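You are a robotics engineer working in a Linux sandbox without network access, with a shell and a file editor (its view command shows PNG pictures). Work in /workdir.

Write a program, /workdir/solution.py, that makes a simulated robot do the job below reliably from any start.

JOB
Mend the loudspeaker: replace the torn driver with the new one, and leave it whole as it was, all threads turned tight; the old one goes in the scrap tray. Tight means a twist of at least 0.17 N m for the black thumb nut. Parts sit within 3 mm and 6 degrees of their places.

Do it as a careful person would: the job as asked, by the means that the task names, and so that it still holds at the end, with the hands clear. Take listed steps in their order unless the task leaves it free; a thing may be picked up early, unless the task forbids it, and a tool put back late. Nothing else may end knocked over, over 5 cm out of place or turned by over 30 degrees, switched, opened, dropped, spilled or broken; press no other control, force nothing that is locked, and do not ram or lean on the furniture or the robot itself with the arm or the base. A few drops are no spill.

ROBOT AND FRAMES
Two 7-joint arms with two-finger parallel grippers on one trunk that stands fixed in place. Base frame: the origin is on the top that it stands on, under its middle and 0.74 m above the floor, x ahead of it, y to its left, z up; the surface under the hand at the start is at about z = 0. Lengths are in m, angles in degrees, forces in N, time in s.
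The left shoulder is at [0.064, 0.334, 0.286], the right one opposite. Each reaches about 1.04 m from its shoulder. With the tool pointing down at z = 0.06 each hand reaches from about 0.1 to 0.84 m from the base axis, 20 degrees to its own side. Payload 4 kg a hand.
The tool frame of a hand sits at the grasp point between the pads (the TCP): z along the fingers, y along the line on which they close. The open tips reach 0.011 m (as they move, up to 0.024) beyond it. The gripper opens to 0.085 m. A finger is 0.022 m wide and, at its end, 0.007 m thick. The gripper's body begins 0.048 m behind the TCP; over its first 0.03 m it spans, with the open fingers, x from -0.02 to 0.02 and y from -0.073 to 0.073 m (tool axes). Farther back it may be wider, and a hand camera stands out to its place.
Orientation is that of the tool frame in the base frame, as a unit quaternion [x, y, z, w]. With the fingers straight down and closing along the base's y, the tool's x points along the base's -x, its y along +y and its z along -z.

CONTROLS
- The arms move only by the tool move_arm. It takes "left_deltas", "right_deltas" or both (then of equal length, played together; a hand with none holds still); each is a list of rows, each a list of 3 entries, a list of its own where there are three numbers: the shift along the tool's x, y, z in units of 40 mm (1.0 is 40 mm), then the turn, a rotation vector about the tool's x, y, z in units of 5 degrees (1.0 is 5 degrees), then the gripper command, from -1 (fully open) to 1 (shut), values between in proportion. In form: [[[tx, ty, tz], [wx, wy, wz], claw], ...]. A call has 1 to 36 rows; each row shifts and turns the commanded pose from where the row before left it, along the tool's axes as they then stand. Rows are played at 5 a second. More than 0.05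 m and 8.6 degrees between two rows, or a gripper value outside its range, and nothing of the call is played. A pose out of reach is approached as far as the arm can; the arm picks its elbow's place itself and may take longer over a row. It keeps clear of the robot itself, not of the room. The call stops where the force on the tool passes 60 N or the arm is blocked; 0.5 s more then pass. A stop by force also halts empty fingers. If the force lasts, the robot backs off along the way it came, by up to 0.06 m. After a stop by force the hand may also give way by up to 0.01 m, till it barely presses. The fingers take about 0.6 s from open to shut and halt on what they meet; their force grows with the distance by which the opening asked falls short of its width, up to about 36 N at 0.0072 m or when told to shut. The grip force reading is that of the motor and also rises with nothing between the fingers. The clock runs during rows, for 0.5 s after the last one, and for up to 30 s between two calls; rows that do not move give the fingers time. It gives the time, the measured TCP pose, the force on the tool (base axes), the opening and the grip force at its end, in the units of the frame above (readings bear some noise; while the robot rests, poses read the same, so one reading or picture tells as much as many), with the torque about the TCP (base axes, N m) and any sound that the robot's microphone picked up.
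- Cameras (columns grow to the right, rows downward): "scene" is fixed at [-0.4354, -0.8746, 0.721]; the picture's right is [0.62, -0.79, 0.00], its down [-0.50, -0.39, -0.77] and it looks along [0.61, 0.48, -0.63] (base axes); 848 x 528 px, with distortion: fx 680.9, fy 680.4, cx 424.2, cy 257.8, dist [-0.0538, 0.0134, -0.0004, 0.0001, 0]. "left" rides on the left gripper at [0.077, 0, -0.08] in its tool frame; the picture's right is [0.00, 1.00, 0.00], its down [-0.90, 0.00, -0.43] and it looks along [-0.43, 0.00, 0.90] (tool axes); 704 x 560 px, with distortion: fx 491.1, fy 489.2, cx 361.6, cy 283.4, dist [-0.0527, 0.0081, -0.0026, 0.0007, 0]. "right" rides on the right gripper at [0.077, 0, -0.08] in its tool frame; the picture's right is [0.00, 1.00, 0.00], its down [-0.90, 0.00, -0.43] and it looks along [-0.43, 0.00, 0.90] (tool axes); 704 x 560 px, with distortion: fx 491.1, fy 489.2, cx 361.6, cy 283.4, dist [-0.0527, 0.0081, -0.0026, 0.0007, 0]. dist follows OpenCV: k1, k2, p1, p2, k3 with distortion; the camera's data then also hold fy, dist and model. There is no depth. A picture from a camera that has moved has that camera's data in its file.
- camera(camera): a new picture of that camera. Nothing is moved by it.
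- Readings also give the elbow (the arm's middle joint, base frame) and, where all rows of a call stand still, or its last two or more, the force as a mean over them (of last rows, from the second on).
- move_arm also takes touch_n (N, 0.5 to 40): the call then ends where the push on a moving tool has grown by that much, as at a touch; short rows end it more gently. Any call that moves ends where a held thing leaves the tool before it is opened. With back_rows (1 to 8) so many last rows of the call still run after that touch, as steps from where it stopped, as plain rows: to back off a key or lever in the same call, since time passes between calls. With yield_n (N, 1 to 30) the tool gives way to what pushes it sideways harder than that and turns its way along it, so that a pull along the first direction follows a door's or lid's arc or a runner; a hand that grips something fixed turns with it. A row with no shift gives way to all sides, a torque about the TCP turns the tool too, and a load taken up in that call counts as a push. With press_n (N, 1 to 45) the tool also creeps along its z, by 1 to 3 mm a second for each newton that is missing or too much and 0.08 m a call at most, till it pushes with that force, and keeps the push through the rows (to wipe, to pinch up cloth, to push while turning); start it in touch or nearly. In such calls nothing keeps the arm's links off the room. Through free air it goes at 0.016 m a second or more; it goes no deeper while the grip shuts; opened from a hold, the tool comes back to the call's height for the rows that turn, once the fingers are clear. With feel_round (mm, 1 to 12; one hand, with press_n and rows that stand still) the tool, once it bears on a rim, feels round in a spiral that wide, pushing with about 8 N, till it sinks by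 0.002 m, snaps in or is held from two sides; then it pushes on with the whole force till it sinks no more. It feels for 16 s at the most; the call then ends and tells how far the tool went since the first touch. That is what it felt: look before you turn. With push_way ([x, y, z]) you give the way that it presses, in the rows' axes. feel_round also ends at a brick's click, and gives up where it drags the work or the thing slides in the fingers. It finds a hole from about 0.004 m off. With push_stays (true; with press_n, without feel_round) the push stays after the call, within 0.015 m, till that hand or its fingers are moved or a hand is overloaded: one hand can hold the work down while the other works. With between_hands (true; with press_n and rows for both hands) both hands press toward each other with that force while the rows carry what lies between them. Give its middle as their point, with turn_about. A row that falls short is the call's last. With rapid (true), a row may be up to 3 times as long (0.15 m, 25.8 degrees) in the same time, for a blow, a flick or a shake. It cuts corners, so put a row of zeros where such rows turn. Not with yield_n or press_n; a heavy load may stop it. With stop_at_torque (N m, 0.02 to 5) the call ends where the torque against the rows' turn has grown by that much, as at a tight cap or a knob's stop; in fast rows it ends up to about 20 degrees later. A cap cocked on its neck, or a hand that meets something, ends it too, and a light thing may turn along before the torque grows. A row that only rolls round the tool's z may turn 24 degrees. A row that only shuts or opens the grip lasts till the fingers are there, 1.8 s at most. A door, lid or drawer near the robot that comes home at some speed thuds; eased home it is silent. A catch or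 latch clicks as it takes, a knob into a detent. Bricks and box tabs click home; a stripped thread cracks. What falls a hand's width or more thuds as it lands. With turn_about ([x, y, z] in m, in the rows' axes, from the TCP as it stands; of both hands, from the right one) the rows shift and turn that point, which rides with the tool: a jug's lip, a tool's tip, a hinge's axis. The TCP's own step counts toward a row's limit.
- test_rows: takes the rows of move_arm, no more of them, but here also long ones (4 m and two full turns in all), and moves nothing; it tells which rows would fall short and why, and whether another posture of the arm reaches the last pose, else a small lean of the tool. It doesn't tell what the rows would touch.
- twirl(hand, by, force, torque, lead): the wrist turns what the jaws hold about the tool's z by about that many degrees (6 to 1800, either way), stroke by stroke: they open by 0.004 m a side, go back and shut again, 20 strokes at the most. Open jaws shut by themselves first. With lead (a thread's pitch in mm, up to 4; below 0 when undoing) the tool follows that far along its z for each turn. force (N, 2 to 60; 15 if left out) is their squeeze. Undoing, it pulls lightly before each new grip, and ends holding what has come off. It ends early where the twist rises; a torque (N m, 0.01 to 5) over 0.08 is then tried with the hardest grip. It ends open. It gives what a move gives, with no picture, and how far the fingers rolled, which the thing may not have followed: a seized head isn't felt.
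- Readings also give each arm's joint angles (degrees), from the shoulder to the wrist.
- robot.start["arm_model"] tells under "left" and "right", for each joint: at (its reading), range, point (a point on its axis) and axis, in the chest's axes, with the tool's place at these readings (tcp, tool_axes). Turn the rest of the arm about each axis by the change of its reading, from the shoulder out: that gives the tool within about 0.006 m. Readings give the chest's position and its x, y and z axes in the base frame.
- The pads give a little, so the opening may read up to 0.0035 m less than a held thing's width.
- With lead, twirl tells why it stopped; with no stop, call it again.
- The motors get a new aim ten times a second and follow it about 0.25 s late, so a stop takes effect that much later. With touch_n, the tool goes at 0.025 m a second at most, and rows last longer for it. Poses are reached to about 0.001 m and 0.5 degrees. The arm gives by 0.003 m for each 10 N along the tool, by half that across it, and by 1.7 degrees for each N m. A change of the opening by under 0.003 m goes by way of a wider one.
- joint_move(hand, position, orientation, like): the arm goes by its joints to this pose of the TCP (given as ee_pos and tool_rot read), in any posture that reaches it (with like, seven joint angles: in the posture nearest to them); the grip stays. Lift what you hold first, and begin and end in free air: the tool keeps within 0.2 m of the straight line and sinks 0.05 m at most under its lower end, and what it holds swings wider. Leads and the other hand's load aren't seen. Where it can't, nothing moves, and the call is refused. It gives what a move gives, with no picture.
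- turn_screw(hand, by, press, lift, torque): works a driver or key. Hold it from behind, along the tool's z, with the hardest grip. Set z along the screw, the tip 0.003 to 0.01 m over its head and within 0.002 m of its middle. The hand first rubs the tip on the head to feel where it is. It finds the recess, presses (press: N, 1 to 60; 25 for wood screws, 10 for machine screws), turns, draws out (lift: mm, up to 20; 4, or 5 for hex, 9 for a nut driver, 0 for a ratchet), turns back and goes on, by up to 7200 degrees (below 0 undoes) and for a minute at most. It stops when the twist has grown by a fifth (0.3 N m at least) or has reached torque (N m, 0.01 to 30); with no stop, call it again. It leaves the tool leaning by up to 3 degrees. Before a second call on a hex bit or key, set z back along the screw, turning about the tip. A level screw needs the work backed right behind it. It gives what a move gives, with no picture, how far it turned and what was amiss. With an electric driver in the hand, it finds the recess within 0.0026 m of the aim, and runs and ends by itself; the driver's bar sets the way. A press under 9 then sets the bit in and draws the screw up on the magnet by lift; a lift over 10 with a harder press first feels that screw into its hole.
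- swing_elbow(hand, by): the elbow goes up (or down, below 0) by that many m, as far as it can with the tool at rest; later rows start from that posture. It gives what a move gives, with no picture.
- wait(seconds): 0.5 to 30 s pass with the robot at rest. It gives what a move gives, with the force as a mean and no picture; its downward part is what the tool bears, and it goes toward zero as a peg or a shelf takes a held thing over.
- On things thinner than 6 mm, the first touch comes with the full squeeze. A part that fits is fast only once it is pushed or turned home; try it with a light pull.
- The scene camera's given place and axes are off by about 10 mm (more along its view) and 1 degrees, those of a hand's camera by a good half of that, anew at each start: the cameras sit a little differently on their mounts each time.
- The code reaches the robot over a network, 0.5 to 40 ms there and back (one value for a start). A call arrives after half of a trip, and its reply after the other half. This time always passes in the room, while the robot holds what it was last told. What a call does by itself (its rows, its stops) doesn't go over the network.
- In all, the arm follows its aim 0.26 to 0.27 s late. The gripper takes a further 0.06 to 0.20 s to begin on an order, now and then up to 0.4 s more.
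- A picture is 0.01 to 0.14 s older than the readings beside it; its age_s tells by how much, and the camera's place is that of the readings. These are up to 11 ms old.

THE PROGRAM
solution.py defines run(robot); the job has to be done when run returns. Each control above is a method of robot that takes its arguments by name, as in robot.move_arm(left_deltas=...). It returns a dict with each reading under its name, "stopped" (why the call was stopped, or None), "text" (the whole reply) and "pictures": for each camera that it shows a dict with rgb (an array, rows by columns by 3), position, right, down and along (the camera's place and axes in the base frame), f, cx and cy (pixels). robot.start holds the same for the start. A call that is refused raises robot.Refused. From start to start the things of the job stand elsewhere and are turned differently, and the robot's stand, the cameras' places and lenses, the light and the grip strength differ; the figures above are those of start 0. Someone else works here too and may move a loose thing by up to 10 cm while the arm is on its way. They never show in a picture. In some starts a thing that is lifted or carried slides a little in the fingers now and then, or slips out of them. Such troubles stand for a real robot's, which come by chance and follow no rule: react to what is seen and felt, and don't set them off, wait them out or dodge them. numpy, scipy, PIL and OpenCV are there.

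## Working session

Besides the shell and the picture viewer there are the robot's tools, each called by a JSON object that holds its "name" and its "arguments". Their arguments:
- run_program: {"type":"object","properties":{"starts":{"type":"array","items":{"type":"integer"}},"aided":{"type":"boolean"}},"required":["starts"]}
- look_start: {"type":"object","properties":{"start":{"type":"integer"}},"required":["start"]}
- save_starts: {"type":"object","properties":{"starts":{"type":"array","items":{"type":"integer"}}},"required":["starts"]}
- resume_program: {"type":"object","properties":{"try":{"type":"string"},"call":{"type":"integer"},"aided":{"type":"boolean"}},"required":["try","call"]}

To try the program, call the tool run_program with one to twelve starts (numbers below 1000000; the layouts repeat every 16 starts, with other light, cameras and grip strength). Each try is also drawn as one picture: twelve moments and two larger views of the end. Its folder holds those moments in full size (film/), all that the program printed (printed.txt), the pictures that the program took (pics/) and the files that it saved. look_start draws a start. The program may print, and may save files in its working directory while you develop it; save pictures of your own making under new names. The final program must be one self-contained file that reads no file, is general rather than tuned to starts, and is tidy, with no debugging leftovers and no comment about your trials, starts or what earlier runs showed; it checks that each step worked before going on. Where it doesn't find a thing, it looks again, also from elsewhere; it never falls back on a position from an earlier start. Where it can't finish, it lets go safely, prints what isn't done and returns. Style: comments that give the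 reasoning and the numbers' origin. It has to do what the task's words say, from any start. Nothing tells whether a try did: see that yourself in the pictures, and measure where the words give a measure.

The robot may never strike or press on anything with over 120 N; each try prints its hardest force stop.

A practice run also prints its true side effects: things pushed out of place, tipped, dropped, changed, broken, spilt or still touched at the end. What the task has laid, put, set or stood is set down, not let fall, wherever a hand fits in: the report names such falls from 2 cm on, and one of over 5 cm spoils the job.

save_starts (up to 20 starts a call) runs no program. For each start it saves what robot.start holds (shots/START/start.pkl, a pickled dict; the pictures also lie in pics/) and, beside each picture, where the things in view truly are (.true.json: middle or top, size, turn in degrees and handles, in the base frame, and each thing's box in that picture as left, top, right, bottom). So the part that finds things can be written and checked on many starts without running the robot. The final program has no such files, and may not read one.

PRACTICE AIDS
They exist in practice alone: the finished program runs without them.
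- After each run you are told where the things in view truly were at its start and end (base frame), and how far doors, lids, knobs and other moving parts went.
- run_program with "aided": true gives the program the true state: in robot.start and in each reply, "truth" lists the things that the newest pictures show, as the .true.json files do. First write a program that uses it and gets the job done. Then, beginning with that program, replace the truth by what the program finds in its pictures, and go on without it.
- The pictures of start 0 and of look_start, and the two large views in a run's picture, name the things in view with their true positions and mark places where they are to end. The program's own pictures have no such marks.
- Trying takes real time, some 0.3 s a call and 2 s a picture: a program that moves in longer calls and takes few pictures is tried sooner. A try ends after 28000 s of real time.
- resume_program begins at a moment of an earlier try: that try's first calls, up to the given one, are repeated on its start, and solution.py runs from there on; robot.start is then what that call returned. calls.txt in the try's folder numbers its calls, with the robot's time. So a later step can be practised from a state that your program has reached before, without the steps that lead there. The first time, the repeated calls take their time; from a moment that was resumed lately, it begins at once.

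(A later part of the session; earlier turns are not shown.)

```bash
cd /workdir && cat dev/src/f_scout.py dev/src/z_dev.py
```

```text
# ---------------------------------------------------------------- finding things

def camera_poses(target, yaws, tilts, distances, sides=0):
    """Tool poses that show target at some distances, and some focal lengths to the side. It is
    held a little above the picture's middle, clear of the fingers."""
    yaw, tilt, distance, side = np.stack(np.meshgrid(yaws, tilts, distances, sides), -1).reshape(-1, 4).T
    sight = np.c_[side, np.full(len(side), -0.06), np.ones(len(side))] * distance[:, None]
    return poses_with(CAMERA + sight @ CAMERA_AXES.T, target, yaw, tilt), np.c_[distance, side]


class Scout(Pilot):
    """Finds the things of the job in the cameras' pictures, and finds them again."""

    def hide_arms(self, picture, pieces):
        """The links' shapes are rough, so what has a colour within them is not hidden."""
        picture.hidden |= picture.cover(pieces) & ~(picture.wood | picture.red | picture.yellow)

    def look(self, arm):
        picture = Picture(self.robot.camera(camera=arm.side)["pictures"][arm.side], arm.mount)
        self.hide_arms(picture, arm.covers()[:1] + self.other(arm).covers())
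        picture.hidden |= picture.cover([piece @ arm.axes.T + arm.place for piece in hand_pieces(arm.width)[:4]])
        return picture

    def hints(self, thing):
        """Where the scene camera, which is good to a few cm, sees something like it."""
        picture = Picture(self.robot.camera(camera="scene")["pictures"]["scene"])
        self.hide_arms(picture, [piece for arm in self.arms for piece in arm.covers()])
        tone = table_tone([picture], PROBES)
        if tone is None:
            return []
        table, middle = picture.table(tone), np.array([0.15, 0])
        if thing is self.bench.new:
            return [spot for spot in seeds(picture, picture.yellow, 0.032, 0.036, middle, 0.85, 0.3)
                    if picture.sample(table, circle(0.06, 0, spot), 0.5).mean() > 0.3][:3]
        outline, colour, period = (BOX, picture.wood, 90) if thing is BOX else (TRAY, picture.red, 180)
        return [pose[:2] for _, pose in find_boxes(picture, outline, colour, table, middle, 0.85, period)[:3]]

    def view(self, target, distances, lowest=0.0):
        """Take a hand's camera to where it sees target well; returns the arm and its picture."""
        poses, _ = camera_poses(target, np.arange(-180, 180, 15), (-15, 0, 12, 25, 35), distances)
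        poses = poses[poses[:, 2] >= lowest]
        against = 5 * self.bench.screens(placed(CAMERA[None], poses)[:, 0], target) - poses[:, 4] / 25
        holding = [arm for arm in self.arms if arm.hold]

        def go():
            options = []
            for arm in holding or self.arms:
                own = arm.unwound(poses)
                # A change of arms takes time; the first to work is the one that is nearer.
                change = 4 * (arm is not self.busy) if self.busy else 20 * length(target[:2] - arm.column)
                cost = self.cost(arm, own, arm.width) + arm.effort(own) + against + change
                options.append((cost.min(), arm, own[cost.argmin()]))
            cost, arm, pose = min(options, key=lambda option: option[0])
            if np.isinf(cost):
                raise NoWay("no camera gets there")
            self.travel(arm, pose)
            return arm, self.look(arm)
        return persist(go)

    def roam(self, spots):
        """Pictures from high above some spots, each with its bare table, which goes on the map."""
        for spot in spots:
            target = np.r_[spot[:2], 0]
            if from_stands(target) < 0.02:
                continue
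            try:
                arm, picture = self.view(target, (0.44, 0.48, 0.54), HIGH)
            except NoWay:
                continue
            if arm.tone is None:
                probes = [circle(radius, 0, spot[:2]) for radius in (0.1, 0.14, 0.18)]
                arm.tone = table_tone([picture], np.concatenate([PROBES, *probes]))
            if arm.tone is not None:
                table = picture.table(arm.tone)
                self.bench.carve(picture, table)
                yield picture, table

    def search(self, thing, last):
        """Pictures of ever more places where a thing may be: where it was, where the scene
        camera hints at it, and all round the cabinet (or the robot, if that isn't known)."""
        def spots():
            if last is not None:
                yield last
            if thing in (BOX, TRAY, self.bench.new):
                yield from self.hints(thing)
            if last is not None:
                yield from circle(0.15, 0, last[:2], 4)
            if self.bench.cabinet is None:
                for arm in self.arms:
                    yield from arm.column + 0.22 * heading(arm.outward(arm.pose) + np.array([0, 55, -55, -110, 110]))
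            else:
                for radius, count in ((0.2, 6), (0.38, 10)):
                    yield from circle(radius, 0, self.bench.cabinet[:2], count)
        return self.roam(spots())

    def see_cabinet(self, picture):
        pose, shares = fit(picture, [BOX], standing(0), self.bench.cabinet, (0.01, 0.01, 5))
        if shares[0] > 0.55:
            self.bench.set_cabinet(pose)
        return shares[0] > 0.55

    def see_tray(self, picture):
        pose, shares = fit(picture, [TRAY], standing(0), self.bench.tray, (0.01, 0.01, 5))
        if shares[0] > 0.55:
            self.bench.tray = pose
        return shares[0] > 0.55

    def see_part(self, picture, part):
        seen = fit_part(picture, part.kind, part.foot, part.yaw)
        if seen is not None:
            part.foot, part.yaw = seen
        return seen is not None

    def see_hold(self, arm, picture):
        """Measure how the part sits in the fingers, and keep it out of the rest of the picture."""
        hold = arm.hold
        if not arm.grips(hold.part.kind) or not fit_hold(picture, hold, arm.axes, arm.place):
            raise Dropped(f"{hold.part.name} is not in the fingers as it should be")
        axes, foot = arm.axes @ hold.axes(), arm.place + arm.axes @ hold.foot
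        pieces = hold.part.kind.outlines[0].pieces + [MAGNET] * (hold.part.kind is DRIVER)
        picture.hidden |= picture.cover([piece @ axes.T + foot for piece in pieces])

    def find_cabinet(self):
        bench = self.bench
        for picture, table in self.search(BOX, bench.cabinet):
            for _, guess in find_boxes(picture, BOX, picture.wood, table, picture.place, 0.5, 90):
                pose, shares = fit(picture, [BOX], standing(0), guess, (0.01, 0.01, 8))
                # The box looks the same from four sides; only one has no wood where the studs are.
                feet = np.concatenate([circle(0.001, CABINET_TOP + 0.002, stud, 6) for stud in STUDS])
                wood = [picture.sample(picture.wood, feet @ spin(pose[2] + turn).T + np.r_[pose[:2], 0], 0.5).mean()
                        for turn in (0, 90, 180, 270)]
                if shares[0] > 0.55 and np.diff(np.sort(wood))[0] > 0.2:
                    bench.set_cabinet(pose + (0, 0, 90 * np.argmin(wood)))
                    bench.refresh()
                    return
        raise Trouble("the cabinet is not to be seen")

    def spot_tray(self, picture, table):
        for _, guess in find_boxes(picture, TRAY, picture.red, table, picture.place, 0.5, 180):
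            pose, shares = fit(picture, [TRAY], standing(0), guess, (0.01, 0.01, 8))
            if shares[0] > 0.55:
                self.bench.tray = pose
                return True
        return False

    def find_tray(self):
        if not any(self.spot_tray(*seen) for seen in self.search(TRAY, self.bench.tray)):
            raise Trouble("the scrap tray is not to be seen")
        self.bench.refresh()

    def likely(self, picture, table, part, near, reach):
        """Spots with something like the part on them and table round them, the nearest first."""
        bench, kind = self.bench, part.kind
        others = [other for other in bench.loose() if other is not part]

        def allowed(points):
            free = from_edges(points, bench.cabinet, CABINET_HALF) > 0
            for other in others:
                free &= length(points[:, :2] - other.foot[:2]) > other.kind.radius
            if part is bench.new:
                return free
            return free & bench.bare[cell_of(points)] & (from_edges(points, bench.tray, TRAY_HALF) > 0)

        image, z, size = {bench.new: (picture.yellow, 0.032, 0.036), bench.ring: (picture.red, 0.01, 0.06)}.get(
            part, (~table, 0.7 * kind.height, kind.width * 1.3))
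        spots = [spot for spot in seeds(picture, image, z, size, near, reach, 0.35, allowed)
                 if picture.sample(table, circle(kind.radius + 0.025, 0, spot), 0.5).mean() > 0.3]
        return sorted(spots, key=lambda spot: length(spot - near[:2]))

    def find_part(self, part, near):
        """Find a loose part that isn't where it was thought to be, and look at it closely."""
        part.foot, tried = None, []
        for picture, table in self.search(part, near):
            for spot in self.likely(picture, table, part, picture.place if near is None else near, 0.4)[:4]:
                if any(length(spot - other) < 0.02 for other in tried):
                    continue
                tried.append(spot)
                try:
                    arm, close = self.view(np.r_[spot, 0.02], (0.2, 0.24, 0.28))
                except NoWay:
                    continue
                table = close.table(arm.tone) if arm.tone is not None else close.smooth
                for guess in [*self.likely(close, table, part, spot, 0.025)[:1], spot]:
                    seen = fit_part(close, part.kind, np.r_[guess, 0], part.yaw)
                    if seen is not None:
                        part.foot, part.yaw = seen
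                        self.bench.refresh()
                        return
        raise Trouble(f"{part.name} is not to be seen")

    def calibrate(self, arm):
        """Find the camera's true seat, which is some 6 mm and 0.6 degrees from the given one:
        look at the grille's holes from very different places, and make the views agree."""
        grille = self.bench.grille
        poses, sights = camera_poses(grille.foot + UP * GRILLE.height, np.arange(-180, 180, 15),
                                     (-12, 0, 15, 30), (0.14, 0.22), (-0.25, 0, 0.25))
        poses = arm.unwound(poses)
        cost = self.cost(arm, poses, arm.width)
        good = cost < cost.min() + 3
        poses, traits = poses[good], np.c_[poses[:, 3:] / (70, 30), sights / (0.06, 0.5)][good]
        chosen = [cost[good].argmin()] if good.any() else []
        while 0 < len(chosen) < 8:
            chosen.append(length(traits[:, None] - traits[chosen]).min(1).argmax())
        views = []
        for pose in sorted(poses[chosen], key=lambda pose: pose[3] * np.sign(poses[:, 3].mean() - arm.pose[3])):
            try:
                self.travel(arm, pose)
            except Replan:
                continue
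            picture = self.look(arm)
            match = match_dots(picture, spin(grille.yaw), grille.foot, 0.02)
            if match is not None:
                views.append((picture, *match[2:]))
        if len(views) < 5:
            raise Trouble(f"the {arm.side} camera has too few views of the grille")
        leeway = np.r_[np.full(3, 0.006), np.full(3, 0.01), 0.02, 0.02, 10]
        guess = np.r_[np.zeros(6), grille.foot[:2], grille.yaw]

        def errors(scaled):
            values, misses = guess + scaled * leeway, [scaled]
            axes, foot = standing(grille.foot[2])(values[6:])
            for picture, points, pixels in views:
                picture.remount(values[:6])
                misses.append((picture.pixel(points @ axes.T + foot) - pixels).ravel())
            return np.concatenate(misses)

        best = least_squares(errors, np.zeros(9), loss="soft_l1", f_scale=0.5)
        if best.fun.std() > 1:    # px; a third of that is usual
            raise Trouble("the grille moved while it was looked at")
        arm.mount = (best.x * leeway)[:6]

    def survey(self):
        """Find cabinet, tray and new driver, and the bare table between them."""
        bench = self.bench
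        self.find_cabinet()
        if not self.busy.mount.any():
            self.calibrate(self.busy)
        driver = []
        for picture, table in self.roam([bench.cabinet, *circle(0.2, 0, bench.cabinet[:2], 6)]):
            self.see_cabinet(picture)
            if bench.tray is None:
                self.spot_tray(picture, table)
            driver += self.likely(picture, table, bench.new, bench.cabinet, 0.5)
            bench.refresh()
        if bench.tray is None:
            self.find_tray()
        self.find_part(bench.new, driver[0] if driver else None)




# ================================================================ dev wrapper
import pickle, time, traceback, os, json, glob, builtins
np.set_printoptions(precision=3, suppress=True, linewidth=200)
LOG = open('log.txt', 'w')
ST = dict(t=0, calls=0, pics=0, truth=[], cpu=time.process_time())
def log(*a): builtins.print('%6.1f' % ST['t'], *a, file=LOG, flush=True)
def print(*a): log('PRINT', *a); builtins.print('%.0f' % ST['t'], *a)
def P(p): return '(%.1f %.1f %.1f y%.1f t%.1f)' % (*(p[:3] * 1000), *p[3:])
def mm(v): return None if v is None else np.round(np.array(v) * 1000, 1)
class Spy:
    def __init__(s, robot): s.r = robot; s.start = robot.start; s.Refused = robot.Refused
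    def __getattr__(s, name):
        def call(**k):
            ST['calls'] += 1
            try: rep = getattr(s.r, name)(**k)
            except s.Refused as e: log('REFUSED', name, e); raise
            ST['t'] = rep.get('time_s', ST['t'])
            if name == 'camera':
                ST['pics'] += 1; ST['truth'] = rep.get('truth', [])
            snd = [v for kk, v in rep.items() if ('sound' in kk or 'heard' in kk) and v]
            if snd: log('SOUND', snd)
            if name == 'test_rows' and 'every row' not in rep['text']: log('   test:', rep['text'][-400:].replace('\n', ' | '))
            if name == 'swing_elbow': log('   swing', k['hand'], np.round(rep[k['hand'] + '_joint angles']))
            if name == 'move_arm':
                side = 'left' if 'left_deltas' in k else 'right'
                if rep['stopped'] and 'asked' not in rep['stopped']: log('   STOP', rep['stopped'], rep[side + '_ee_pos'], rep[side + '_ft_force'], rep[side + '_gripper_width'])
                ex = [l for l in rep['text'].split('\n') if not l.startswith(('left_', 'right_', 'chest', 'time_s', 'stopped')) and 'joints allow' not in l and l.strip()]
                if ex: log('   text', ex)
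                if length(np.array(rep[side + '_ft_force'])) > 9: log('   FORCE', rep[side + '_ft_force'], rep[side + '_ee_pos'])
            return rep
        return call
NAMES = {'nut': 'black thumb nut', 'grille': 'round grille', 'ring': 'red spacer ring', 'torn': 'torn driver', 'new': 'new driver'}
def true_of(name, near):
    key = next((v for k, v in NAMES.items() if k in name), name)
    c = [t for t in ST['truth'] if key in t['name'] and 'centre' in t]
    if not c or near is None: return None
    t = min(c, key=lambda t: length(np.array(t['centre'][:2]) - near[:2]))
    ft = np.r_[t['centre'][:2], t['foot_top_z'][0]]
    if 'grille' in key: ft[:2] -= spin(t['yaw'])[:2, :2] @ [0, 0.0092]
    if 'cabinet' in key: ft[:2] += spin(t['yaw'])[:2, :2] @ [0, 0.0067]
    return ft, t['yaw'], t['tilt']
def err(name, foot, yaw=None):
    t = true_of(name, foot)
    return '' if t is None else ' | err %s yaw %s tilt %s' % (mm(foot - t[0]), t[1] if yaw is None else '%.1f' % wrap(yaw - t[1]), t[2])
def spy(cls, name, text):
    old = getattr(cls, name)
    def new(s, *a, **k):
        r = old(s, *a, **k)
        try:
            t = text(s, r, *a, **k)
            if t is not None: log(' ', name, t)
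        except Exception: log('LOGFAIL', name, traceback.format_exc())
        return r
    setattr(cls, name, new)
def keep(s, pic, arm):
    pickle.dump(dict(pic={**pic.data, 'rgb': cv2.imencode('.png', pic.data['rgb'])[1]}, hidden=np.packbits(pic.hidden), mount=arm.mount, p=arm.place, R=arm.axes, w=arm.width, tone=arm.tone, truth=ST['truth'],
                     hold=arm.hold and (arm.hold.foot, arm.hold.tilt, arm.hold.turn)), open('cam_%06.1f.pkl' % ST['t'], 'wb'))
_fit = fit
def fit(*a, **k):
    r = _fit(*a, **k); ST['shares'] = np.round(r[1], 2); return r
_init = Replan.__init__
Replan.__init__ = lambda s, *a: (log('   replan:', *a), _init(s, *a))[1]
NoWay.__init__ = lambda s, *a: (log('   noway:', *a), _init(s, *a))[1]
spy(Scout, 'look', keep)
spy(Scout, 'hints', lambda s, r, thing: [mm(x) for x in r])
spy(Pilot, 'drive', lambda s, r, arm, way, onward=(): f"{arm.side} {P(way[-1])} top {max(w[2] for w in way):.2f} q3 {arm.joints[2]:.0f} off {mm(arm.place - way[-1][:3])}")
spy(Scout, 'see_cabinet', lambda s, r, p: f"{r} {ST['shares']} {mm(s.bench.cabinet[:2])} {s.bench.cabinet[2]:.2f}" + err('cabinet', np.r_[s.bench.cabinet[:2], 0], s.bench.cabinet[2]))
spy(Scout, 'find_cabinet', lambda s, r: f"{ST['shares']} {s.bench.cabinet} tone {s.busy.tone:.3f}" + err('cabinet', np.r_[s.bench.cabinet[:2], 0], s.bench.cabinet[2]))
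spy(Scout, 'see_tray', lambda s, r, p: f"{r} {ST['shares']} {s.bench.tray}" + err('scrap tray', np.r_[s.bench.tray[:2], 0], s.bench.tray[2]))
spy(Scout, 'spot_tray', lambda s, r, p, t: f"{ST['shares']} {s.bench.tray}" + err('scrap tray', np.r_[s.bench.tray[:2], 0], s.bench.tray[2]) if r else None)
spy(Scout, 'see_part', lambda s, r, p, part: f"{part.name} {r} {ST['shares']} {mm(part.foot)}" + err(part.name, part.foot, part.yaw if part.kind is GRILLE else None))
spy(Scout, 'find_part', lambda s, r, part, near: f"{part.name} {ST['shares']} {mm(part.foot)}" + err(part.name, part.foot))
spy(Scout, 'likely', lambda s, r, p, t, part, *a: f"{part.name} {[mm(x) for x in r]}" if r else None)
spy(Scout, 'see_hold', lambda s, r, arm, p: f"{arm.hold.part.name} {ST['shares']} foot-plan {mm(arm.hold.foot - Hold.planned(arm.hold.part, arm.pose[4]).foot)} dtilt {arm.hold.tilt - arm.pose[4]:.1f} w {arm.width}" + err(arm.hold.part.name, arm.place + arm.axes @ arm.hold.foot))
spy(Scout, 'calibrate', lambda s, r, arm: f"{arm.side} {mm(arm.mount[:3])} {np.degrees(arm.mount[3:])} n {ST.get('n')} rms {ST.get('rms'):.2f}")
_ls = least_squares
def least_squares(*a, **k):
    r = _ls(*a, **k); ST['rms'] = r.fun.std(); ST['n'] = len(r.fun) // 2; return r
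spy(Arm, 'creep', lambda s, r, z, *a: f"{r} to {z*1000:.1f} at {P(s.measured())} f {s.force}")
spy(Job, 'plan_pick', lambda s, r, part, where, ch: f"{part.name} {where} {r[0].side} {P(r[2])} {P(r[3])}")
spy(Job, 'plan_turning', lambda s, r, nut, ch: f"{nut.name} {r[0].side} tilt {r[1].tilt} {r[2][0]:.0f}..{r[2][-1]:.0f}")
spy(Job, 'stroke', lambda s, r, arm, hold, *a, **k: f"{r} {hold.part.undone:.0f} off {mm(arm.place - arm.pose[:3])} f {arm.force} q3 {arm.joints[2]:.0f} w {arm.width}" if r or DEV.get('strokes') else None)
def save(job, k):
    b = job.bench
    pickle.dump(dict(k=k, calls=ST['calls'], bench={n: getattr(b, n) for n in ('cabinet', 'tray', 'shunned', 'open_spots')}, empty=np.packbits(b.empty),
                     parts=[(p.mounted, p.foot, p.yaw, p.undone) for p in b.parts], arms=[(a.mount, a.tone, a.opening) for a in job.arms], busy=job.busy and job.busy.side,
                     where=[a.place for a in job.arms]), open('state_%02d.pkl' % k, 'wb'))
def restore(job, d):
    b = job.bench; b.__dict__.update(d['bench']); b.empty = np.unpackbits(d['empty'])[:b.empty.size].reshape(b.empty.shape) > 0
    for p, v in zip(b.parts, d['parts']): p.mounted, p.foot, p.yaw, p.undone = v
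    for a, v in zip(job.arms, d['arms']): a.mount, a.tone, a.opening = v
    job.busy = next((a for a in job.arms if a.side == d['busy']), None); b.refresh()
def run(robot):
    job = Job(Spy(robot)); steps = job.steps(); first = 0; ST['t'] = robot.start['time_s']
    if DEV.get('state'):
        ds = [pickle.load(open(f, 'rb')) for f in glob.glob(DEV['state'])]
        d = min(ds, key=lambda d: sum(length(a.place - w) for a, w in zip(job.arms, d['where']))); restore(job, d); first = d['k']
    def wrapped(k, name, step):
        def go():
            log('STEP', k, name, 'calls', ST['calls'], 'cpu %.0f' % (time.process_time() - ST['cpu'])); save(job, k)
            step()
        return name, go
    chosen = [wrapped(k, *s) for k, s in enumerate(steps) if k >= first and k in DEV.get('steps', range(99))]
    job.steps = lambda: chosen + ([('probe', lambda: probe(job))] if DEV.get('probe') else [])
    try: job.mend()
    except Exception: log(traceback.format_exc()); builtins.print(traceback.format_exc()[-600:])
    save(job, 99); log('END calls', ST['calls'], 'pics', ST['pics'], 'cpu %.0f' % (time.process_time() - ST['cpu']))
```

```bash
cd /workdir && cat dev/src/g_job.py
```

```text
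# ---------------------------------------------------------------- the job

ON_TABLE, IN_TRAY, IN_PLACE = "on the table", "in the scrap tray", "in its place"
YAWS = np.arange(0, 360, 5)
TILTS = (0, 6, -6, 12, -12, 18, -18, 24, -24, 30, -30, 36, -36)
# Where a part won't go in, it is tried twice where it is seen to belong, then 1 and 2 mm off.
NUDGES = np.r_[np.zeros((2, 3)), circle(0.001, 0, count=4), circle(0.002, 0, count=6)]


def hover(poses, foot):
    """The poses from which a part is looked at: 35 mm up, and over the cabinet high enough
    for the part to pass the nuts, whose tops are at 0.125 at the most."""
    return raised(poses, 0.035 if foot[2] < 0.04 else max(0.13 - foot[2], 0.035))


class Job(Scout):

    # ---- planning

    def grips_at(self, arm, hold, feet, yaws):
        """The hand's poses with a part's foot at feet, and what speaks against each."""
        poses = arm.unwound(hold.poses(feet, yaws))
        cost = self.cost(arm, poses, hold.part.kind.width + SPARE, but=hold.part)
        return poses, cost + 0.3 * arm.strain(hover(poses, np.atleast_2d(feet)[0]))

    def goals(self, part, where):
        """Places for a part's foot, and what speaks against each."""
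        if where is ON_TABLE:
            return self.bench.spots(part.kind)
        foot = np.r_[self.bench.tray[:2], TRAY_FLOOR] if where is IN_TRAY else self.bench.in_cabinet(part.socket)
        return foot[None], np.zeros(1)

    def best_placing(self, arm, hold, goals, yaws):
        """The cost, the pose and the foot of the best way to set a part down."""
        if not len(goals[0]):
            return np.inf, None, None
        feet, yaw = np.repeat(goals[0], len(yaws), 0), np.tile(yaws, len(goals[0]))
        poses, cost = self.grips_at(arm, hold, feet, yaw)
        cost += np.repeat(goals[1], len(yaws))
        return cost.min(), poses[cost.argmin()], feet[cost.argmin()]

    def plan_pick(self, part, where, choices):
        """The best arm and grip to take a part somewhere, of choices (arm, tilt). Returns the
        arm, the hold, the pose that takes it, and the pose and the foot that set it down."""
        goals, best, least = self.goals(part, where), None, np.inf
        for arm, tilt in choices:
            hold = Hold.planned(part, tilt)
            takes, cost = self.grips_at(arm, hold, part.foot, YAWS)
            cost += 1.5 * (arm is not self.busy) + 0.3 * arm.effort(takes)
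            if cost.min() >= least:
                continue
            if part.kind is GRILLE and where is IN_PLACE:    # it goes back the way round it was
                puts, more = self.grips_at(arm, hold, goals[0][0], YAWS + self.bench.cabinet[2] - part.yaw)
                cost += more
                put, foot = puts[cost.argmin()], goals[0][0]
            else:
                more, put, foot = self.best_placing(arm, hold, goals, YAWS[::4] if where is ON_TABLE else YAWS)
                cost += more
            if cost.min() < least:
                best, least = (arm, hold, takes[cost.argmin()], put, foot), cost.min()
        if best is None:
            raise NoWay(f"no grip brings {part.name} {where}")
        return best

    def plan_turning(self, nut, choices):
        """The arm, the hold and the yaws for strokes that are long and easy, of 192 degrees at
        the most: in longer ones the arm swings its elbow far out to help the wrist."""
        seat, best, least = self.bench.in_cabinet(nut.socket), None, np.inf
        for arm, tilt in choices:
            hold = Hold.planned(nut, tilt)
            yaws = bearing(seat[:2] - arm.column) + np.arange(-20, 21) * ROW_TURN
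            cost = self.grips_at(arm, hold, seat, yaws)[1] + abs(tilt) / 4 + 0.5 * (arm is not self.busy)
            if not nut.mounted and not arm.hold:
                cost += self.grips_at(arm, hold, nut.foot, YAWS[::2])[1].min()
            for rows in range(6, 25):
                worst = np.lib.stride_tricks.sliding_window_view(cost, rows + 1).max(1) + 80 / rows
                if worst.min() < least:
                    best, least = (arm, hold, yaws[worst.argmin():][:rows + 1]), worst.min()
        if best is None:
            raise NoWay(f"no hand can turn {nut.name}")
        return best

    def turning_choices(self):
        return [(arm, tilt) for tilt in (0, 5, -5, 10, -10) for arm in self.arms]

    def ready(self, arm):
        """An arm's camera is measured before the arm first works. Then the plan is made anew."""
        if not arm.mount.any():
            self.calibrate(arm)
            raise Replan("the arm has been elsewhere meanwhile")

    # ---- taking and setting down

    def close_in(self, arm, hold, yaw):
        """From above a part, look at it and bring the open fingers round it."""
        part, kind = hold.part, hold.part.kind
        arm.grip(kind.width + SPARE)
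        picture = self.look(arm)
        if part.mounted and not self.see_cabinet(picture):
            self.find_cabinet()
            raise Replan("the cabinet was moved")
        # A nut on its stud is best placed by the cabinet, whose long edges fit to 0.1 mm.
        if not (part.mounted and kind is NUT) and not self.see_part(picture, part):
            if part.mounted:
                raise Trouble(f"{part.name} is not to be seen in the cabinet")
            self.find_part(part, part.foot)
            raise Replan(f"{part.name} was moved")
        pose = arm.unwound(hold.poses(part.foot, yaw))[0]
        arm.move(raised(pose, arm.pose[2] - pose[2]))
        arm.home_in(raised(pose, kind.height - kind.grip + 0.006))
        if arm.creep(pose[2]):
            raise Trouble(f"the fingers met something beside {part.name}")

    def shut(self, arm, part):
        arm.grip(0)
        if not arm.grips(part.kind):
            raise Trouble(f"the fingers shut to {arm.width:.3f} on {part.name}")

    def take_up(self, arm, hold):
        """Lift the gripped part; False if it holds fast, and then the hand is where it was."""
        part, pose = hold.part, arm.pose
        foot = (part.foot - arm.place) @ arm.axes * (1, 0, 1)    # the fingers centre it
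        turn = part.yaw - arm.measured()[3]
        # The cabinet tips at a pull of 4 N on a stud, so begin very gently.
        if part.mounted and (arm.creep(pose[2] + 0.004, 0.0006, 2.5)
                             or arm.creep(pose[2] + part.kind.entry - part.kind.seat + 0.004)):
            arm.move(pose, step=0.002)
            return False
        above = hover(pose, part.foot)
        arm.hold, part.foot, part.mounted = Hold(part, foot, hold.tilt, turn), None, False
        self.bench.refresh()
        arm.move(above, step=0.01)
        self.see_hold(arm, self.look(arm))
        return True

    def pick(self, part, where, choices):
        def go():
            arm, hold, take, put, foot = self.plan_pick(part, where, choices)
            self.ready(arm)
            above = hover(take, part.foot)
            self.travel(arm, above, [take, *self.route(arm, above, hover(put, foot)), put])
            self.close_in(arm, hold, take[3])
            return arm, hold
        arm, hold = persist(go)
        self.shut(arm, part)
        if not self.take_up(arm, hold):
            raise Trouble(f"{part.name} is stuck")
        return arm

    def aim(self, arm, where, foot, yaw):
        """Look at the held part and at its goal; returns the foot and the yaw for it now."""
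        bench, hold, picture = self.bench, arm.hold, self.look(arm)
        self.see_hold(arm, picture)
        if where is ON_TABLE:
            patch = np.concatenate([circle(share * hold.part.kind.radius, 0, foot[:2]) for share in (0.4, 0.8, 1.2)])
            odd = picture.red | picture.wood | picture.yellow | (picture.darkness(151) > 0.45)
            if picture.sample(odd, patch).mean() > 0.1:
                bench.shunned.append(foot)
                raise Replan("something is on that spot")
            return foot, yaw
        if not (self.see_tray if where is IN_TRAY else self.see_cabinet)(picture):
            (self.find_tray if where is IN_TRAY else self.find_cabinet)()
            raise Replan("the goal was moved")
        if hold.part.kind is GRILLE:
            yaw = bench.cabinet[2] - hold.turn
        return self.goals(hold.part, where)[0][0], yaw

    def lower(self, arm, where, yaws=YAWS):
        """Carry the held part to its goal and lower it till it rests there."""
        hold, kind = arm.hold, arm.hold.part.kind
        clear = 0.004 + (kind.entry - kind.seat if where is IN_PLACE else 0.004)

        def go():
            tried = YAWS[::4] if where is ON_TABLE else yaws
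            if kind is GRILLE and where is IN_PLACE:
                tried = [self.bench.cabinet[2] - hold.turn]
            cost, pose, foot = self.best_placing(arm, hold, self.goals(hold.part, where), tried)
            if np.isinf(cost):
                raise NoWay(f"{hold.part.name} cannot be set down {where} in this grip")
            self.travel(arm, hover(pose, foot), [pose])
            foot, yaw = self.aim(arm, where, foot, pose[3])
            for nudge in NUDGES:
                arm.move(raised(arm.unwound(hold.poses(foot, yaw))[0], clear), step=0.015)
                if where is IN_PLACE:
                    foot, yaw = self.aim(arm, where, foot, yaw)
                pose = arm.unwound(hold.poses(foot + nudge, yaw))[0]
                arm.home_in(raised(pose, clear))
                touched = arm.creep(pose[2] - 0.006)
                # A part that catches on the way in stays at least 4 mm too high.
                if touched and arm.place[2] - pose[2] < 0.0023:
                    return foot
                arm.move(raised(pose, clear), step=0.003)
                if where is not IN_PLACE:
                    self.bench.shunned.append(foot)
                    arm.move(hover(pose, foot), step=0.015)
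                    raise Replan("something is under the part")
            raise Trouble(f"{hold.part.name} will not go in")
        return persist(go)

    def let_go(self, arm, foot, mounted):
        part, turn = arm.hold.part, arm.hold.turn
        part.foot, part.yaw, part.mounted = foot, arm.measured()[3] + turn, mounted
        arm.hold = None
        self.bench.refresh()

    def put(self, arm, where):
        """Set the held part down, let go, and see that it is there."""
        part = arm.hold.part
        foot = self.lower(arm, where)
        self.let_go(arm, foot, where is IN_PLACE)
        arm.grip(part.kind.width + SPARE)
        arm.move(hover(arm.pose, foot), step=0.01)
        picture = self.look(arm)
        if part.mounted and self.see_cabinet(picture):
            foot = part.foot
        if not self.see_part(picture, part) or length(part.foot - foot) > (0.002 if part.mounted else 0.01):
            raise Trouble(f"{part.name} is not seen {where}")

    def holder(self, part):
        return next((arm for arm in self.arms if arm.hold and arm.hold.part is part), None)

    def bring(self, part, where):
        """Take a part somewhere, by way of the table if no one grip will do for both ends."""
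        choices = [(arm, tilt) for tilt in TILTS for arm in self.arms]
        for _ in range(3):
            try:
                return self.put(self.holder(part) or self.pick(part, where, choices), where)
            except NoWay:
                if part.foot is not None:
                    self.bench.shunned.append(part.foot)
                self.put(self.holder(part) or self.pick(part, ON_TABLE, choices), ON_TABLE)
        raise NoWay(f"no grip brings {part.name} {where}")

    # ---- the nuts

    def stroke(self, arm, hold, yaws, turn=ROW_TURN, torque=None):
        """Turn a gripped nut through some yaws; True if that much torque ended the stroke."""
        nut, before = hold.part, arm.measured()[3]
        poses = hold.poses(nut.foot, yaws)
        poses[:, 2] = arm.pose[2] + PITCH * (poses[:, 3] - arm.pose[3]) / 360
        stopped = arm.play(arm.steps(poses, 0.04, turn), **({"stop_at_torque": torque} if torque else {}))
        nut.undone += arm.measured()[3] - before
        return stopped

    def regrip(self, arm, hold, yaws):
        """Let go of a nut, turn the hand back through some yaws, and grip the nut again."""
        arm.grip(NUT.width + 0.008)
        arm.move(*hold.poses(hold.part.foot, yaws))
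        self.shut(arm, hold.part)

    def grip_nut(self, nut, end):
        """Grip a nut on its stud, with the hand at that end (0 or -1) of its stroke."""
        def go():
            arm, hold, yaws = self.plan_turning(nut, self.turning_choices())
            self.ready(arm)
            poses = hold.poses(nut.foot, yaws)[::-1 if end else 1]
            self.travel(arm, hover(poses[0], nut.foot), [*poses, hover(poses[-1], nut.foot)])
            self.close_in(arm, hold, yaws[end])
            return arm, hold, yaws
        arm, hold, yaws = persist(go)
        self.shut(arm, nut)
        return arm, hold, yaws

    def unscrew(self, nut):
        """Seen from above, a nut comes off as the yaw grows. Past its thread it only spins."""
        if nut.mounted:
            arm, hold, yaws = self.grip_nut(nut, 0)
            while True:
                self.stroke(arm, hold, yaws[1:])
                if nut.undone > NUT_TURNS * 360 + 120 and self.take_up(arm, hold):
                    break
                if nut.undone > (NUT_TURNS + 4) * 360:
                    raise Trouble(f"{nut.name} does not come off")
                self.regrip(arm, hold, yaws[-2::-1])
        if self.holder(nut):
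            self.put(self.holder(nut), ON_TABLE)

    def screw_on(self, nut):
        if nut.mounted:
            arm, hold, yaws = self.grip_nut(nut, -1)
        else:
            arm = self.holder(nut)
            arm, hold, yaws = self.plan_turning(nut, [(arm, arm.hold.tilt)] if arm else self.turning_choices())
            if not arm.hold:
                self.pick(nut, IN_PLACE, [(arm, hold.tilt)])
            held = arm.hold
            self.let_go(arm, self.lower(arm, IN_PLACE, yaws[-1:]), True)
            nut.undone = NUT_TURNS * 360
            # The first stroke is made before the fingers let go, so that the thread has it.
            self.stroke(arm, held, yaws[-2::-1], torque=0.1)
            self.regrip(arm, hold, yaws[yaws > arm.pose[3]])
        while not self.stroke(arm, hold, yaws[-2::-1], torque=0.1):
            if nut.undone < -3 * 360:
                raise Trouble(f"{nut.name} turns and turns")
            self.regrip(arm, hold, yaws[1:])
        if nut.undone > 360:
            raise Trouble(f"{nut.name} jams {nut.undone:.0f} degrees before its seat")
        self.tighten(arm, hold, yaws)
        arm.grip(NUT.width + SPARE)
        arm.move(hover(arm.pose, nut.foot), step=0.01)

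    def tighten(self, arm, hold, yaws):
        """0.17 N m is asked for. The wrist's reading scatters by 0.025, so go slowly to 0.27,
        from a fresh grip. Weak fingers may slip before that; then 0.22 has to do."""
        for torque in (0.27, 0.27, 0.22):
            self.regrip(arm, hold, np.r_[yaws[yaws > arm.pose[3]], yaws[-1]])
            if self.stroke(arm, hold, yaws[-7:-6], 1.5, torque):
                return
        raise Trouble(f"{hold.part.name} does not get tight")

    # ---- all in order

    def recover(self):
        """After a mishap, free the fingers, draw back, and find again what was lost."""
        for arm in self.arms:
            arm.refused.clear()
            lost = arm.hold.part if arm.hold and not arm.grips(arm.hold.part.kind) else None
            if lost:
                arm.hold = None
            if not arm.hold and arm.opening == 0:
                arm.grip(min(arm.width + SPARE, FULL_OPENING))
            self.rise(arm, 0.2)
            if lost:
                self.find_part(lost, arm.place)

    def steps(self):
        bench = self.bench
        return [("find the things", self.survey),
                *((f"take off {nut.name}", partial(self.unscrew, nut)) for nut in bench.nuts),
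                *((f"put {part.name} {where}", partial(self.bring, part, where)) for part, where in (
                    (bench.grille, ON_TABLE), (bench.ring, ON_TABLE), (bench.torn, IN_TRAY),
                    (bench.new, IN_PLACE), (bench.ring, IN_PLACE), (bench.grille, IN_PLACE))),
                *((f"screw on {nut.name}", partial(self.screw_on, nut)) for nut in bench.nuts)]

    def mend(self):
        steps = self.steps()
        for number, (name, step) in enumerate(steps):
            if not self.attempt(name, step):
                print("Not done:", "; ".join(name for name, _ in steps[number:]))
                break
        else:
            print("The loudspeaker is mended.")
        self.attempt("take the hands away", self.stand_back)

    def attempt(self, name, step):
        for count in range(4):
            try:
                if count:
                    self.recover()
                step()
                return True
            except (Trouble, self.robot.Refused) as trouble:
                print(f"Trying to {name}: {trouble}")
        return False

    def stand_back(self):
        for arm in self.arms:
            if arm.hold:
                self.put(arm, ON_TABLE)
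            self.rise(arm, 0.26)


def run(robot):
    Job(robot).mend()
```

```bash
cd /workdir && cat dev/src/b_vision.py
```

```text
# ---------------------------------------------------------------- pictures

class Picture:
    """A picture with its camera. mount is the correction of a hand camera's seat: a shift
    and a rotation vector (radians) in the camera's axes."""

    def __init__(self, data, mount=np.zeros(6)):
        self.data = data
        self.size = np.array(data["rgb"].shape[1::-1])
        self.focal = np.array([data["f"], data.get("fy", data["f"])])
        self.middle = np.array([data["cx"], data["cy"]])
        self.dist = np.array(data.get("dist", np.zeros(5)), float)
        self.hidden = np.zeros(data["rgb"].shape[:2], np.uint8)
        self.remount(mount)

    def remount(self, mount):
        given = Rotation.from_matrix(np.c_[self.data["right"], self.data["down"], self.data["along"]])
        self.place = np.array(self.data["position"]) + given.apply(mount[:3])
        self.axes = (given * Rotation.from_rotvec(mount[3:])).as_matrix()

    def ideal(self, points):
        """Where points would show without the lens's distortion, in focal lengths."""
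        seen = (points - self.place) @ self.axes
        return seen[..., :2] / np.maximum(seen[..., 2:], 0.005)

    def pixel(self, points):
        x, y = np.moveaxis(self.ideal(points), -1, 0)
        k1, k2, p1, p2, k3 = self.dist
        r = np.minimum(x * x + y * y, 2)
        gain = 1 + r * (k1 + r * (k2 + r * k3))
        return self.middle + self.focal * np.stack(
            [x * gain + 2 * p1 * x * y + p2 * (r + 2 * x * x),
             y * gain + p1 * (r + 2 * y * y) + 2 * p2 * x * y], -1)

    def rays(self, pixels):
        matrix = np.r_[np.c_[np.diag(self.focal), self.middle], [UP]]
        ideal = cv2.undistortPoints(np.reshape(pixels, (-1, 1, 2)), matrix, self.dist)[:, 0]
        return np.c_[ideal, np.ones(len(ideal))] @ self.axes.T

    def sample(self, image, points, outside=0.0):
        """The image's values where points show, and outside where they are not in view."""
        pixels = np.rint(self.pixel(points))
        inside = ((pixels >= 3) & (pixels < self.size - 3)).all(-1)
        column, row = np.moveaxis(np.clip(pixels, 0, self.size - 1).astype(int), -1, 0)
        return np.where(inside & (self.hidden[row, column] == 0), image[row, column], outside)

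    def shows(self, points):
        return self.sample(self.hidden, points, 1) == 0

    def cover(self, pieces):
        """The pixels taken up by convex pieces, with a seam of 3 px for blur."""
        mask = np.zeros_like(self.hidden)
        for piece in pieces:
            ahead = piece[(piece - self.place) @ self.axes[:, 2] > 0.01]
            if len(ahead):
                corners = np.clip(self.pixel(ahead), -5000, 5000).astype(np.int32)
                cv2.fillConvexPoly(mask, cv2.convexHull(corners), 1)
        return cv2.dilate(mask, np.ones((7, 7), np.uint8))

    @cached_property
    def layers(self):
        """Ratios of colours, which shade and exposure leave alone, and the brightness."""
        r, g, b = cv2.split(cv2.GaussianBlur(self.data["rgb"].astype(np.float32), (0, 0), 0.8))
        grey = (r + g + b) / 3
        warm, red = (r - b) / (r + b + 20), (r - g) / (r + g + 20)
        return {"warm": warm, "red": red, "grey": grey,
                "wood": warm - 3 * np.maximum(red - 0.5 * warm - 0.04, 0),    # warm, but not red
                "light": grey / (cv2.GaussianBlur(grey, (0, 0), 8) + 10)}

    # Under any of the lights, (warm, red) is about (0.35, 0.14) for the cabinet's wood,
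    # (0.5, 0.08) for the new cone and (0.58, 0.53) for tray and ring; greys stay under 0.15.
    @cached_property
    def wood(self):
        warm, red = self.layers["warm"], self.layers["red"]
        return (warm > 0.2) & (red > 0.27 * warm) & (red < 0.62 * warm)

    @cached_property
    def yellow(self):
        return (self.layers["warm"] > 0.33) & (self.layers["red"] < 0.29 * self.layers["warm"])

    @cached_property
    def red(self):
        return self.layers["red"] > 0.33

    def darkness(self, span):
        """How much darker a pixel is than what lies round it, for spots under span px."""
        grey = self.layers["grey"]
        return 1 - grey / (2 + cv2.morphologyEx(grey, cv2.MORPH_CLOSE, np.ones((span, span), np.uint8)))

    @cached_property
    def dots(self):
        """The middles of all small, dark, roundish spots."""
        _, _, stats, middles = cv2.connectedComponentsWithStats((self.darkness(23) > 0.35).astype(np.uint8))
        area = stats[:, cv2.CC_STAT_AREA]
        box = stats[:, cv2.CC_STAT_WIDTH] * stats[:, cv2.CC_STAT_HEIGHT]
        return middles[(area > 8) & (area < 350) & (area > 0.6 * box)]

    @cached_property
    def smooth(self):
        """Pixels without pattern or edge: the table has neither, floor and print have."""
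        rough = cv2.GaussianBlur(np.abs(cv2.Laplacian(self.layers["light"], -1, ksize=3)), (0, 0), 2)
        return rough < max(0.05, 2 * np.percentile(rough, 20))

    @cached_property
    def tone(self):
        return cv2.GaussianBlur(self.layers["warm"], (0, 0), 2)

    def table(self, tone):
        """Pixels of bare table, whose warmth in this camera is tone. Paper, wall and robot
        are warmer by about 0.06; shadows take away less than half of the light."""
        mask = self.smooth & (np.abs(self.tone - tone) < 0.032) & (self.hidden == 0)
        if not mask.any():
            return mask
        shade = self.layers["grey"] / np.median(self.layers["grey"][mask])
        return mask & (shade > 0.55) & (shade < 1.5)


def table_tone(pictures, probes):
    """The table's warmth, from probes most of which lie on it. It is the bluest thing there."""
    values = np.concatenate([p.sample(np.where(p.smooth & (p.layers["grey"] > 45), p.tone, np.nan),
                                      probes, np.nan) for p in pictures])
    values = values[values < 0.15]
    if len(values) < 20:
        return None
    return np.median(values[np.abs(values - np.percentile(values, 20)) < 0.025])


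def silhouette(picture, piece):
    """A convex piece's rim as the camera sees it: its corners, those that follow them, and
    the outward normals in the picture."""
    ideal = picture.ideal(piece)
    first = cv2.convexHull(ideal.astype(np.float32), returnPoints=False)[:, 0]
    second = np.roll(first, -1)
    along = ideal[second] - ideal[first]
    return first, second, along[:, ::-1] * (1, -1) / (length(along)[:, None] + 1e-12)


def rim_points(picture, outline, axes, foot):
    """Points on an outline, 4 px apart, in the thing's frame, with their normals."""
    placed = [piece @ axes.T + foot for piece in outline.pieces]
    rims = [silhouette(picture, piece) for piece in placed]
    points, normals = [], []
    for own, (first, second, normal) in enumerate(rims):
        ideal = picture.ideal(placed[own])
        run = np.r_[0, np.cumsum(length(ideal[second] - ideal[first]) * picture.focal[0] + 1e-9)]
        marks = np.arange(0, run[-1], max(4, run[-1] / 400))
        side = np.searchsorted(run, marks, "right") - 1
        part = ((marks - run[side]) / np.diff(run)[side])[:, None]
        local = outline.pieces[own][first[side]] * (1 - part) + outline.pieces[own][second[side]] * part
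        seen = picture.ideal(local @ axes.T + foot)
        keep = np.ones(len(local), bool)
        for other, (corners, _, outward) in enumerate(rims):
            if other != own:
                beyond = ((seen[:, None] - picture.ideal(placed[other][corners])) * outward).sum(-1)
                beyond = beyond.max(1) * picture.focal[0]
                keep &= beyond < -1 if outline.window else beyond > 1
        points.append(local[keep])
        normals.append(normal[side][keep])
    return np.concatenate(points), np.concatenate(normals)


def edge_offsets(picture, outline, pixels, normals, reach):
    """How far out along each normal the picture has its edge (px); nan where it has none."""
    if not len(pixels):
        return np.zeros(0)
    steps = np.arange(-reach - 3, reach + 3.1, 0.5)
    lines = (pixels[:, None] + normals[:, None] * steps[:, None]).astype(np.float32)
    values = cv2.remap(picture.layers[outline.layer], lines[..., 0], lines[..., 1],
                       cv2.INTER_LINEAR, borderMode=cv2.BORDER_REPLICATE)
    fall = -2 * ndimage.gaussian_filter1d(values, 1.5, axis=1, order=1)
    fall = outline.sign * fall if outline.sign else np.abs(fall)
    peak = (fall >= np.roll(fall, 1, 1)) & (fall >= np.roll(fall, -1, 1)) & (np.abs(steps) <= reach)
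    # Of two edges the nearer one is liked better. Grain alone stays under 0.015 a pixel.
    merit = np.where(peak & (fall > 0.018), fall * (1 - 0.4 * (steps / reach) ** 2), 0)
    best = np.clip(merit.argmax(1), 1, len(steps) - 2)
    before, at, after = (fall[np.arange(len(best)), best + k] for k in (-1, 0, 1))
    offsets = steps[best] + 0.25 * (before - after) / np.minimum(before - 2 * at + after, -1e-9)
    return np.where(merit.max(1) > 0, offsets, np.nan)


def fit(picture, outlines, place, guess, leeway, reach=14):
    """Lay outlines onto the picture's edges. place(values) gives the thing's axes and foot;
    the values stay within about leeway of guess. Returns them and, for each outline, the
    share of its visible points that lie on an edge (0 if hardly any are visible)."""
    guess, leeway = np.array(guess, float), np.array(leeway, float)
    scaled = np.zeros(len(guess))

    def project(points, scaled):
        axes, foot = place(guess + scaled * leeway)
        return picture.pixel(points @ axes.T + foot)

    def measure(span):
        axes, foot = place(guess + scaled * leeway)
        for outline in outlines:
            points, normals = rim_points(picture, outline, axes, foot)
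            visible = picture.shows(points @ axes.T + foot)
            points, normals = points[visible], normals[visible]
            yield points, normals, edge_offsets(picture, outline, project(points, scaled), normals, span)

    for span in (reach, reach, reach / 2, 4, 3):
        points, normals, offsets = map(np.concatenate, zip(*measure(span)))
        found = ~np.isnan(offsets)
        points, normals, offsets = points[found], normals[found], offsets[found]
        start = project(points, scaled)
        slope = np.stack([((project(points, scaled + 0.01 * unit) - start) * normals).sum(1) / 0.01
                          for unit in np.eye(len(guess))], 1)
        step = np.zeros(len(guess))
        for scale in np.geomspace(span, span / 4, 5):    # points far off the rest fade out
            weight = 1 / (1 + ((offsets - slope @ step) / scale) ** 2) ** 2
            step = np.linalg.solve((slope.T * weight) @ slope + np.eye(len(guess)),
                                   (slope.T * weight) @ offsets - scaled)
        scaled = scaled + step
    shares = [np.mean(np.abs(offsets) < 1.5) if len(offsets) > 5 else 0.0 for _, _, offsets in measure(3)]
    return guess + scaled * leeway, np.array(shares)


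def standing(z):
    """place() for an upright thing with its foot at height z; the values are x, y (and yaw)."""
    return lambda values: (spin(values[2] if len(values) > 2 else 0), np.array([*values[:2], z]))


def match_dots(picture, axes, foot, reach):
    """Find the grille's holes within reach of where a pose has them. Returns the grille's
    shift and turn in that pose's frame, and the matched DOTS with their pixels; or None."""
    if len(picture.dots) < 30:
        return None
    eye, rays = (picture.place - foot) @ axes, picture.rays(picture.dots) @ axes
    spots = (eye + rays * (GRILLE.height - eye[2]) / rays[:, 2:])[:, :2]
    tree, best = cKDTree(spots), None
    pattern = np.c_[DOTS[:, :2], np.ones(len(DOTS))]
    crowded = tree.query_ball_point(spots, 4.6 * DOT_STEP, return_length=True) >= 30
    for middle in spots[crowded & (length(spots) < reach)]:
        # Round the middle hole lies a hexagon, which gives the scale and the turn.
        gaps, nearest = tree.query(middle, 7)
        six = np.exp(6j * np.radians(bearing(spots[nearest[1:]] - middle))).sum()
        turn, scale = np.degrees(np.angle(six)) / 6 - 30, gaps[1:].mean() / DOT_STEP
        turn = wrap(turn, 60)
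        if not 0.8 < scale < 1.2:
            continue
        mapping = np.r_[scale * spin(turn)[:2, :2].T, [middle]]
        for count in (19, 37, 61, 61):
            gaps, nearest = tree.query(pattern[:count] @ mapping)
            hit = np.flatnonzero(gaps < 0.0011)
            if len(hit) < 10:
                break
            mapping = np.linalg.lstsq(pattern[hit], spots[nearest[hit]], rcond=None)[0]
        if len(hit) >= (34 if best is None else len(best[2]) + 1):
            best = middle, turn, DOTS[hit], picture.dots[nearest[hit]]
    return best


def fit_dots(picture, place, guess, leeway, points, pixels):
    def errors(scaled):
        axes, foot = place(guess + scaled * leeway)
        return np.r_[(picture.pixel(points @ axes.T + foot) - pixels).ravel(), scaled]
    return guess + least_squares(errors, np.zeros(len(guess)), loss="soft_l1").x * leeway


def seeds(picture, image, z, size, near, reach, least, allowed=lambda points: True):
    """Places within reach of near where a patch of that size at height z is rich in image."""
    step = size / 6
    line = np.arange(-reach, reach + step, step)
    grid = block(near[0] + line, near[1] + line, z)
    rich = ndimage.uniform_filter(picture.sample(image, grid).reshape(len(line), -1), 5).ravel()
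    rich *= (length(grid[:, :2] - near[:2]) < reach) & allowed(grid)
    found = []
    while rich.max() > least and len(found) < 12:
        best = grid[rich.argmax(), :2]
        patch = (length(grid[:, :2] - best) < 0.7 * size) & (rich > 0.9 * rich.max())
        found.append(grid[patch, :2].mean(0))
        rich[length(grid[:, :2] - best) < size] = 0
    return found


def beside(picture, outline, axes, foot, distance):
    """Points that show that far outside an outline (inside, if distance is below 0)."""
    points, normals = rim_points(picture, outline, axes, foot)
    keep = slice(None, None, max(1, len(points) // 40))
    return points[keep] @ axes.T + foot + distance * normals[keep] @ picture.axes[:, :2].T


def find_boxes(picture, outline, colour, table, near, reach, period):
    """Cabinets or trays within reach of near, as (score, (x, y, yaw)), the best first. The
    colour must fill the outline, and round it must be table: that rules out the leaflet's
    drawings and the wooden table next door. period is the shape's symmetry."""
    found = []
    shifts = block(*[np.arange(-0.06, 0.061, 0.006)] * 2, 0)[:, None]
    around = table.astype(np.float32) - colour
    for seed in seeds(picture, colour, 0.7 * outline.pieces[0][:, 2].max(), 0.1, near, reach, 0.25):
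        best = (0, None)
        seam = max(0.011, 9 * length(picture.place - np.r_[seed, 0]) / picture.focal[0])
        for yaw in range(0, period, 10):
            inner, outer = (beside(picture, outline, spin(yaw), np.r_[seed, 0], d) for d in (-0.007, seam))
            score = (np.maximum(picture.sample(around, outer + shifts, 0.3).mean(1), 0)
                     * picture.sample(colour, inner + shifts, 0.3).mean(1))
            if score.max() > best[0]:
                best = score.max(), np.r_[seed + shifts[score.argmax(), 0, :2], yaw]
        if best[0] > 0.2:
            found.append(best)
    found.sort(key=lambda item: -item[0])
    return [(score, pose) for k, (score, pose) in enumerate(found)
            if all(length(pose[:2] - other[:2]) > 0.12 for _, other in found[:k])]


def fit_part(picture, kind, foot, yaw=0.0, reach=14):
    """Foot and yaw of an upright part close to foot, or None."""
    if kind is GRILLE:
        match = match_dots(picture, spin(yaw), foot, reach * 0.0006)
        if match is None:
            return None
        guess = np.r_[foot[:2] + spin(yaw)[:2, :2] @ match[0], yaw + match[1]]
        values = fit_dots(picture, standing(foot[2]), guess, np.array([0.01, 0.01, 10]), *match[2:])
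        # The holes repeat every 60 degrees and the lugs every 120: see which way these lie.
        turns = (0, -60 * np.sign(match[1] or 1))
        lugs = [fit(picture, [LUGS], standing(foot[2]), values + (0, 0, turn),
                    (1e-5, 1e-5, 0.01), 4)[1][0] for turn in turns]
        return np.r_[values[:2], foot[2]], values[2] + turns[int(lugs[1] > lugs[0] + 0.08)]
    values, shares = fit(picture, kind.outlines, standing(foot[2]), foot[:2], (0.01, 0.01), reach)
    return (np.r_[values, foot[2]], yaw) if shares.min() > 0.55 else None
```

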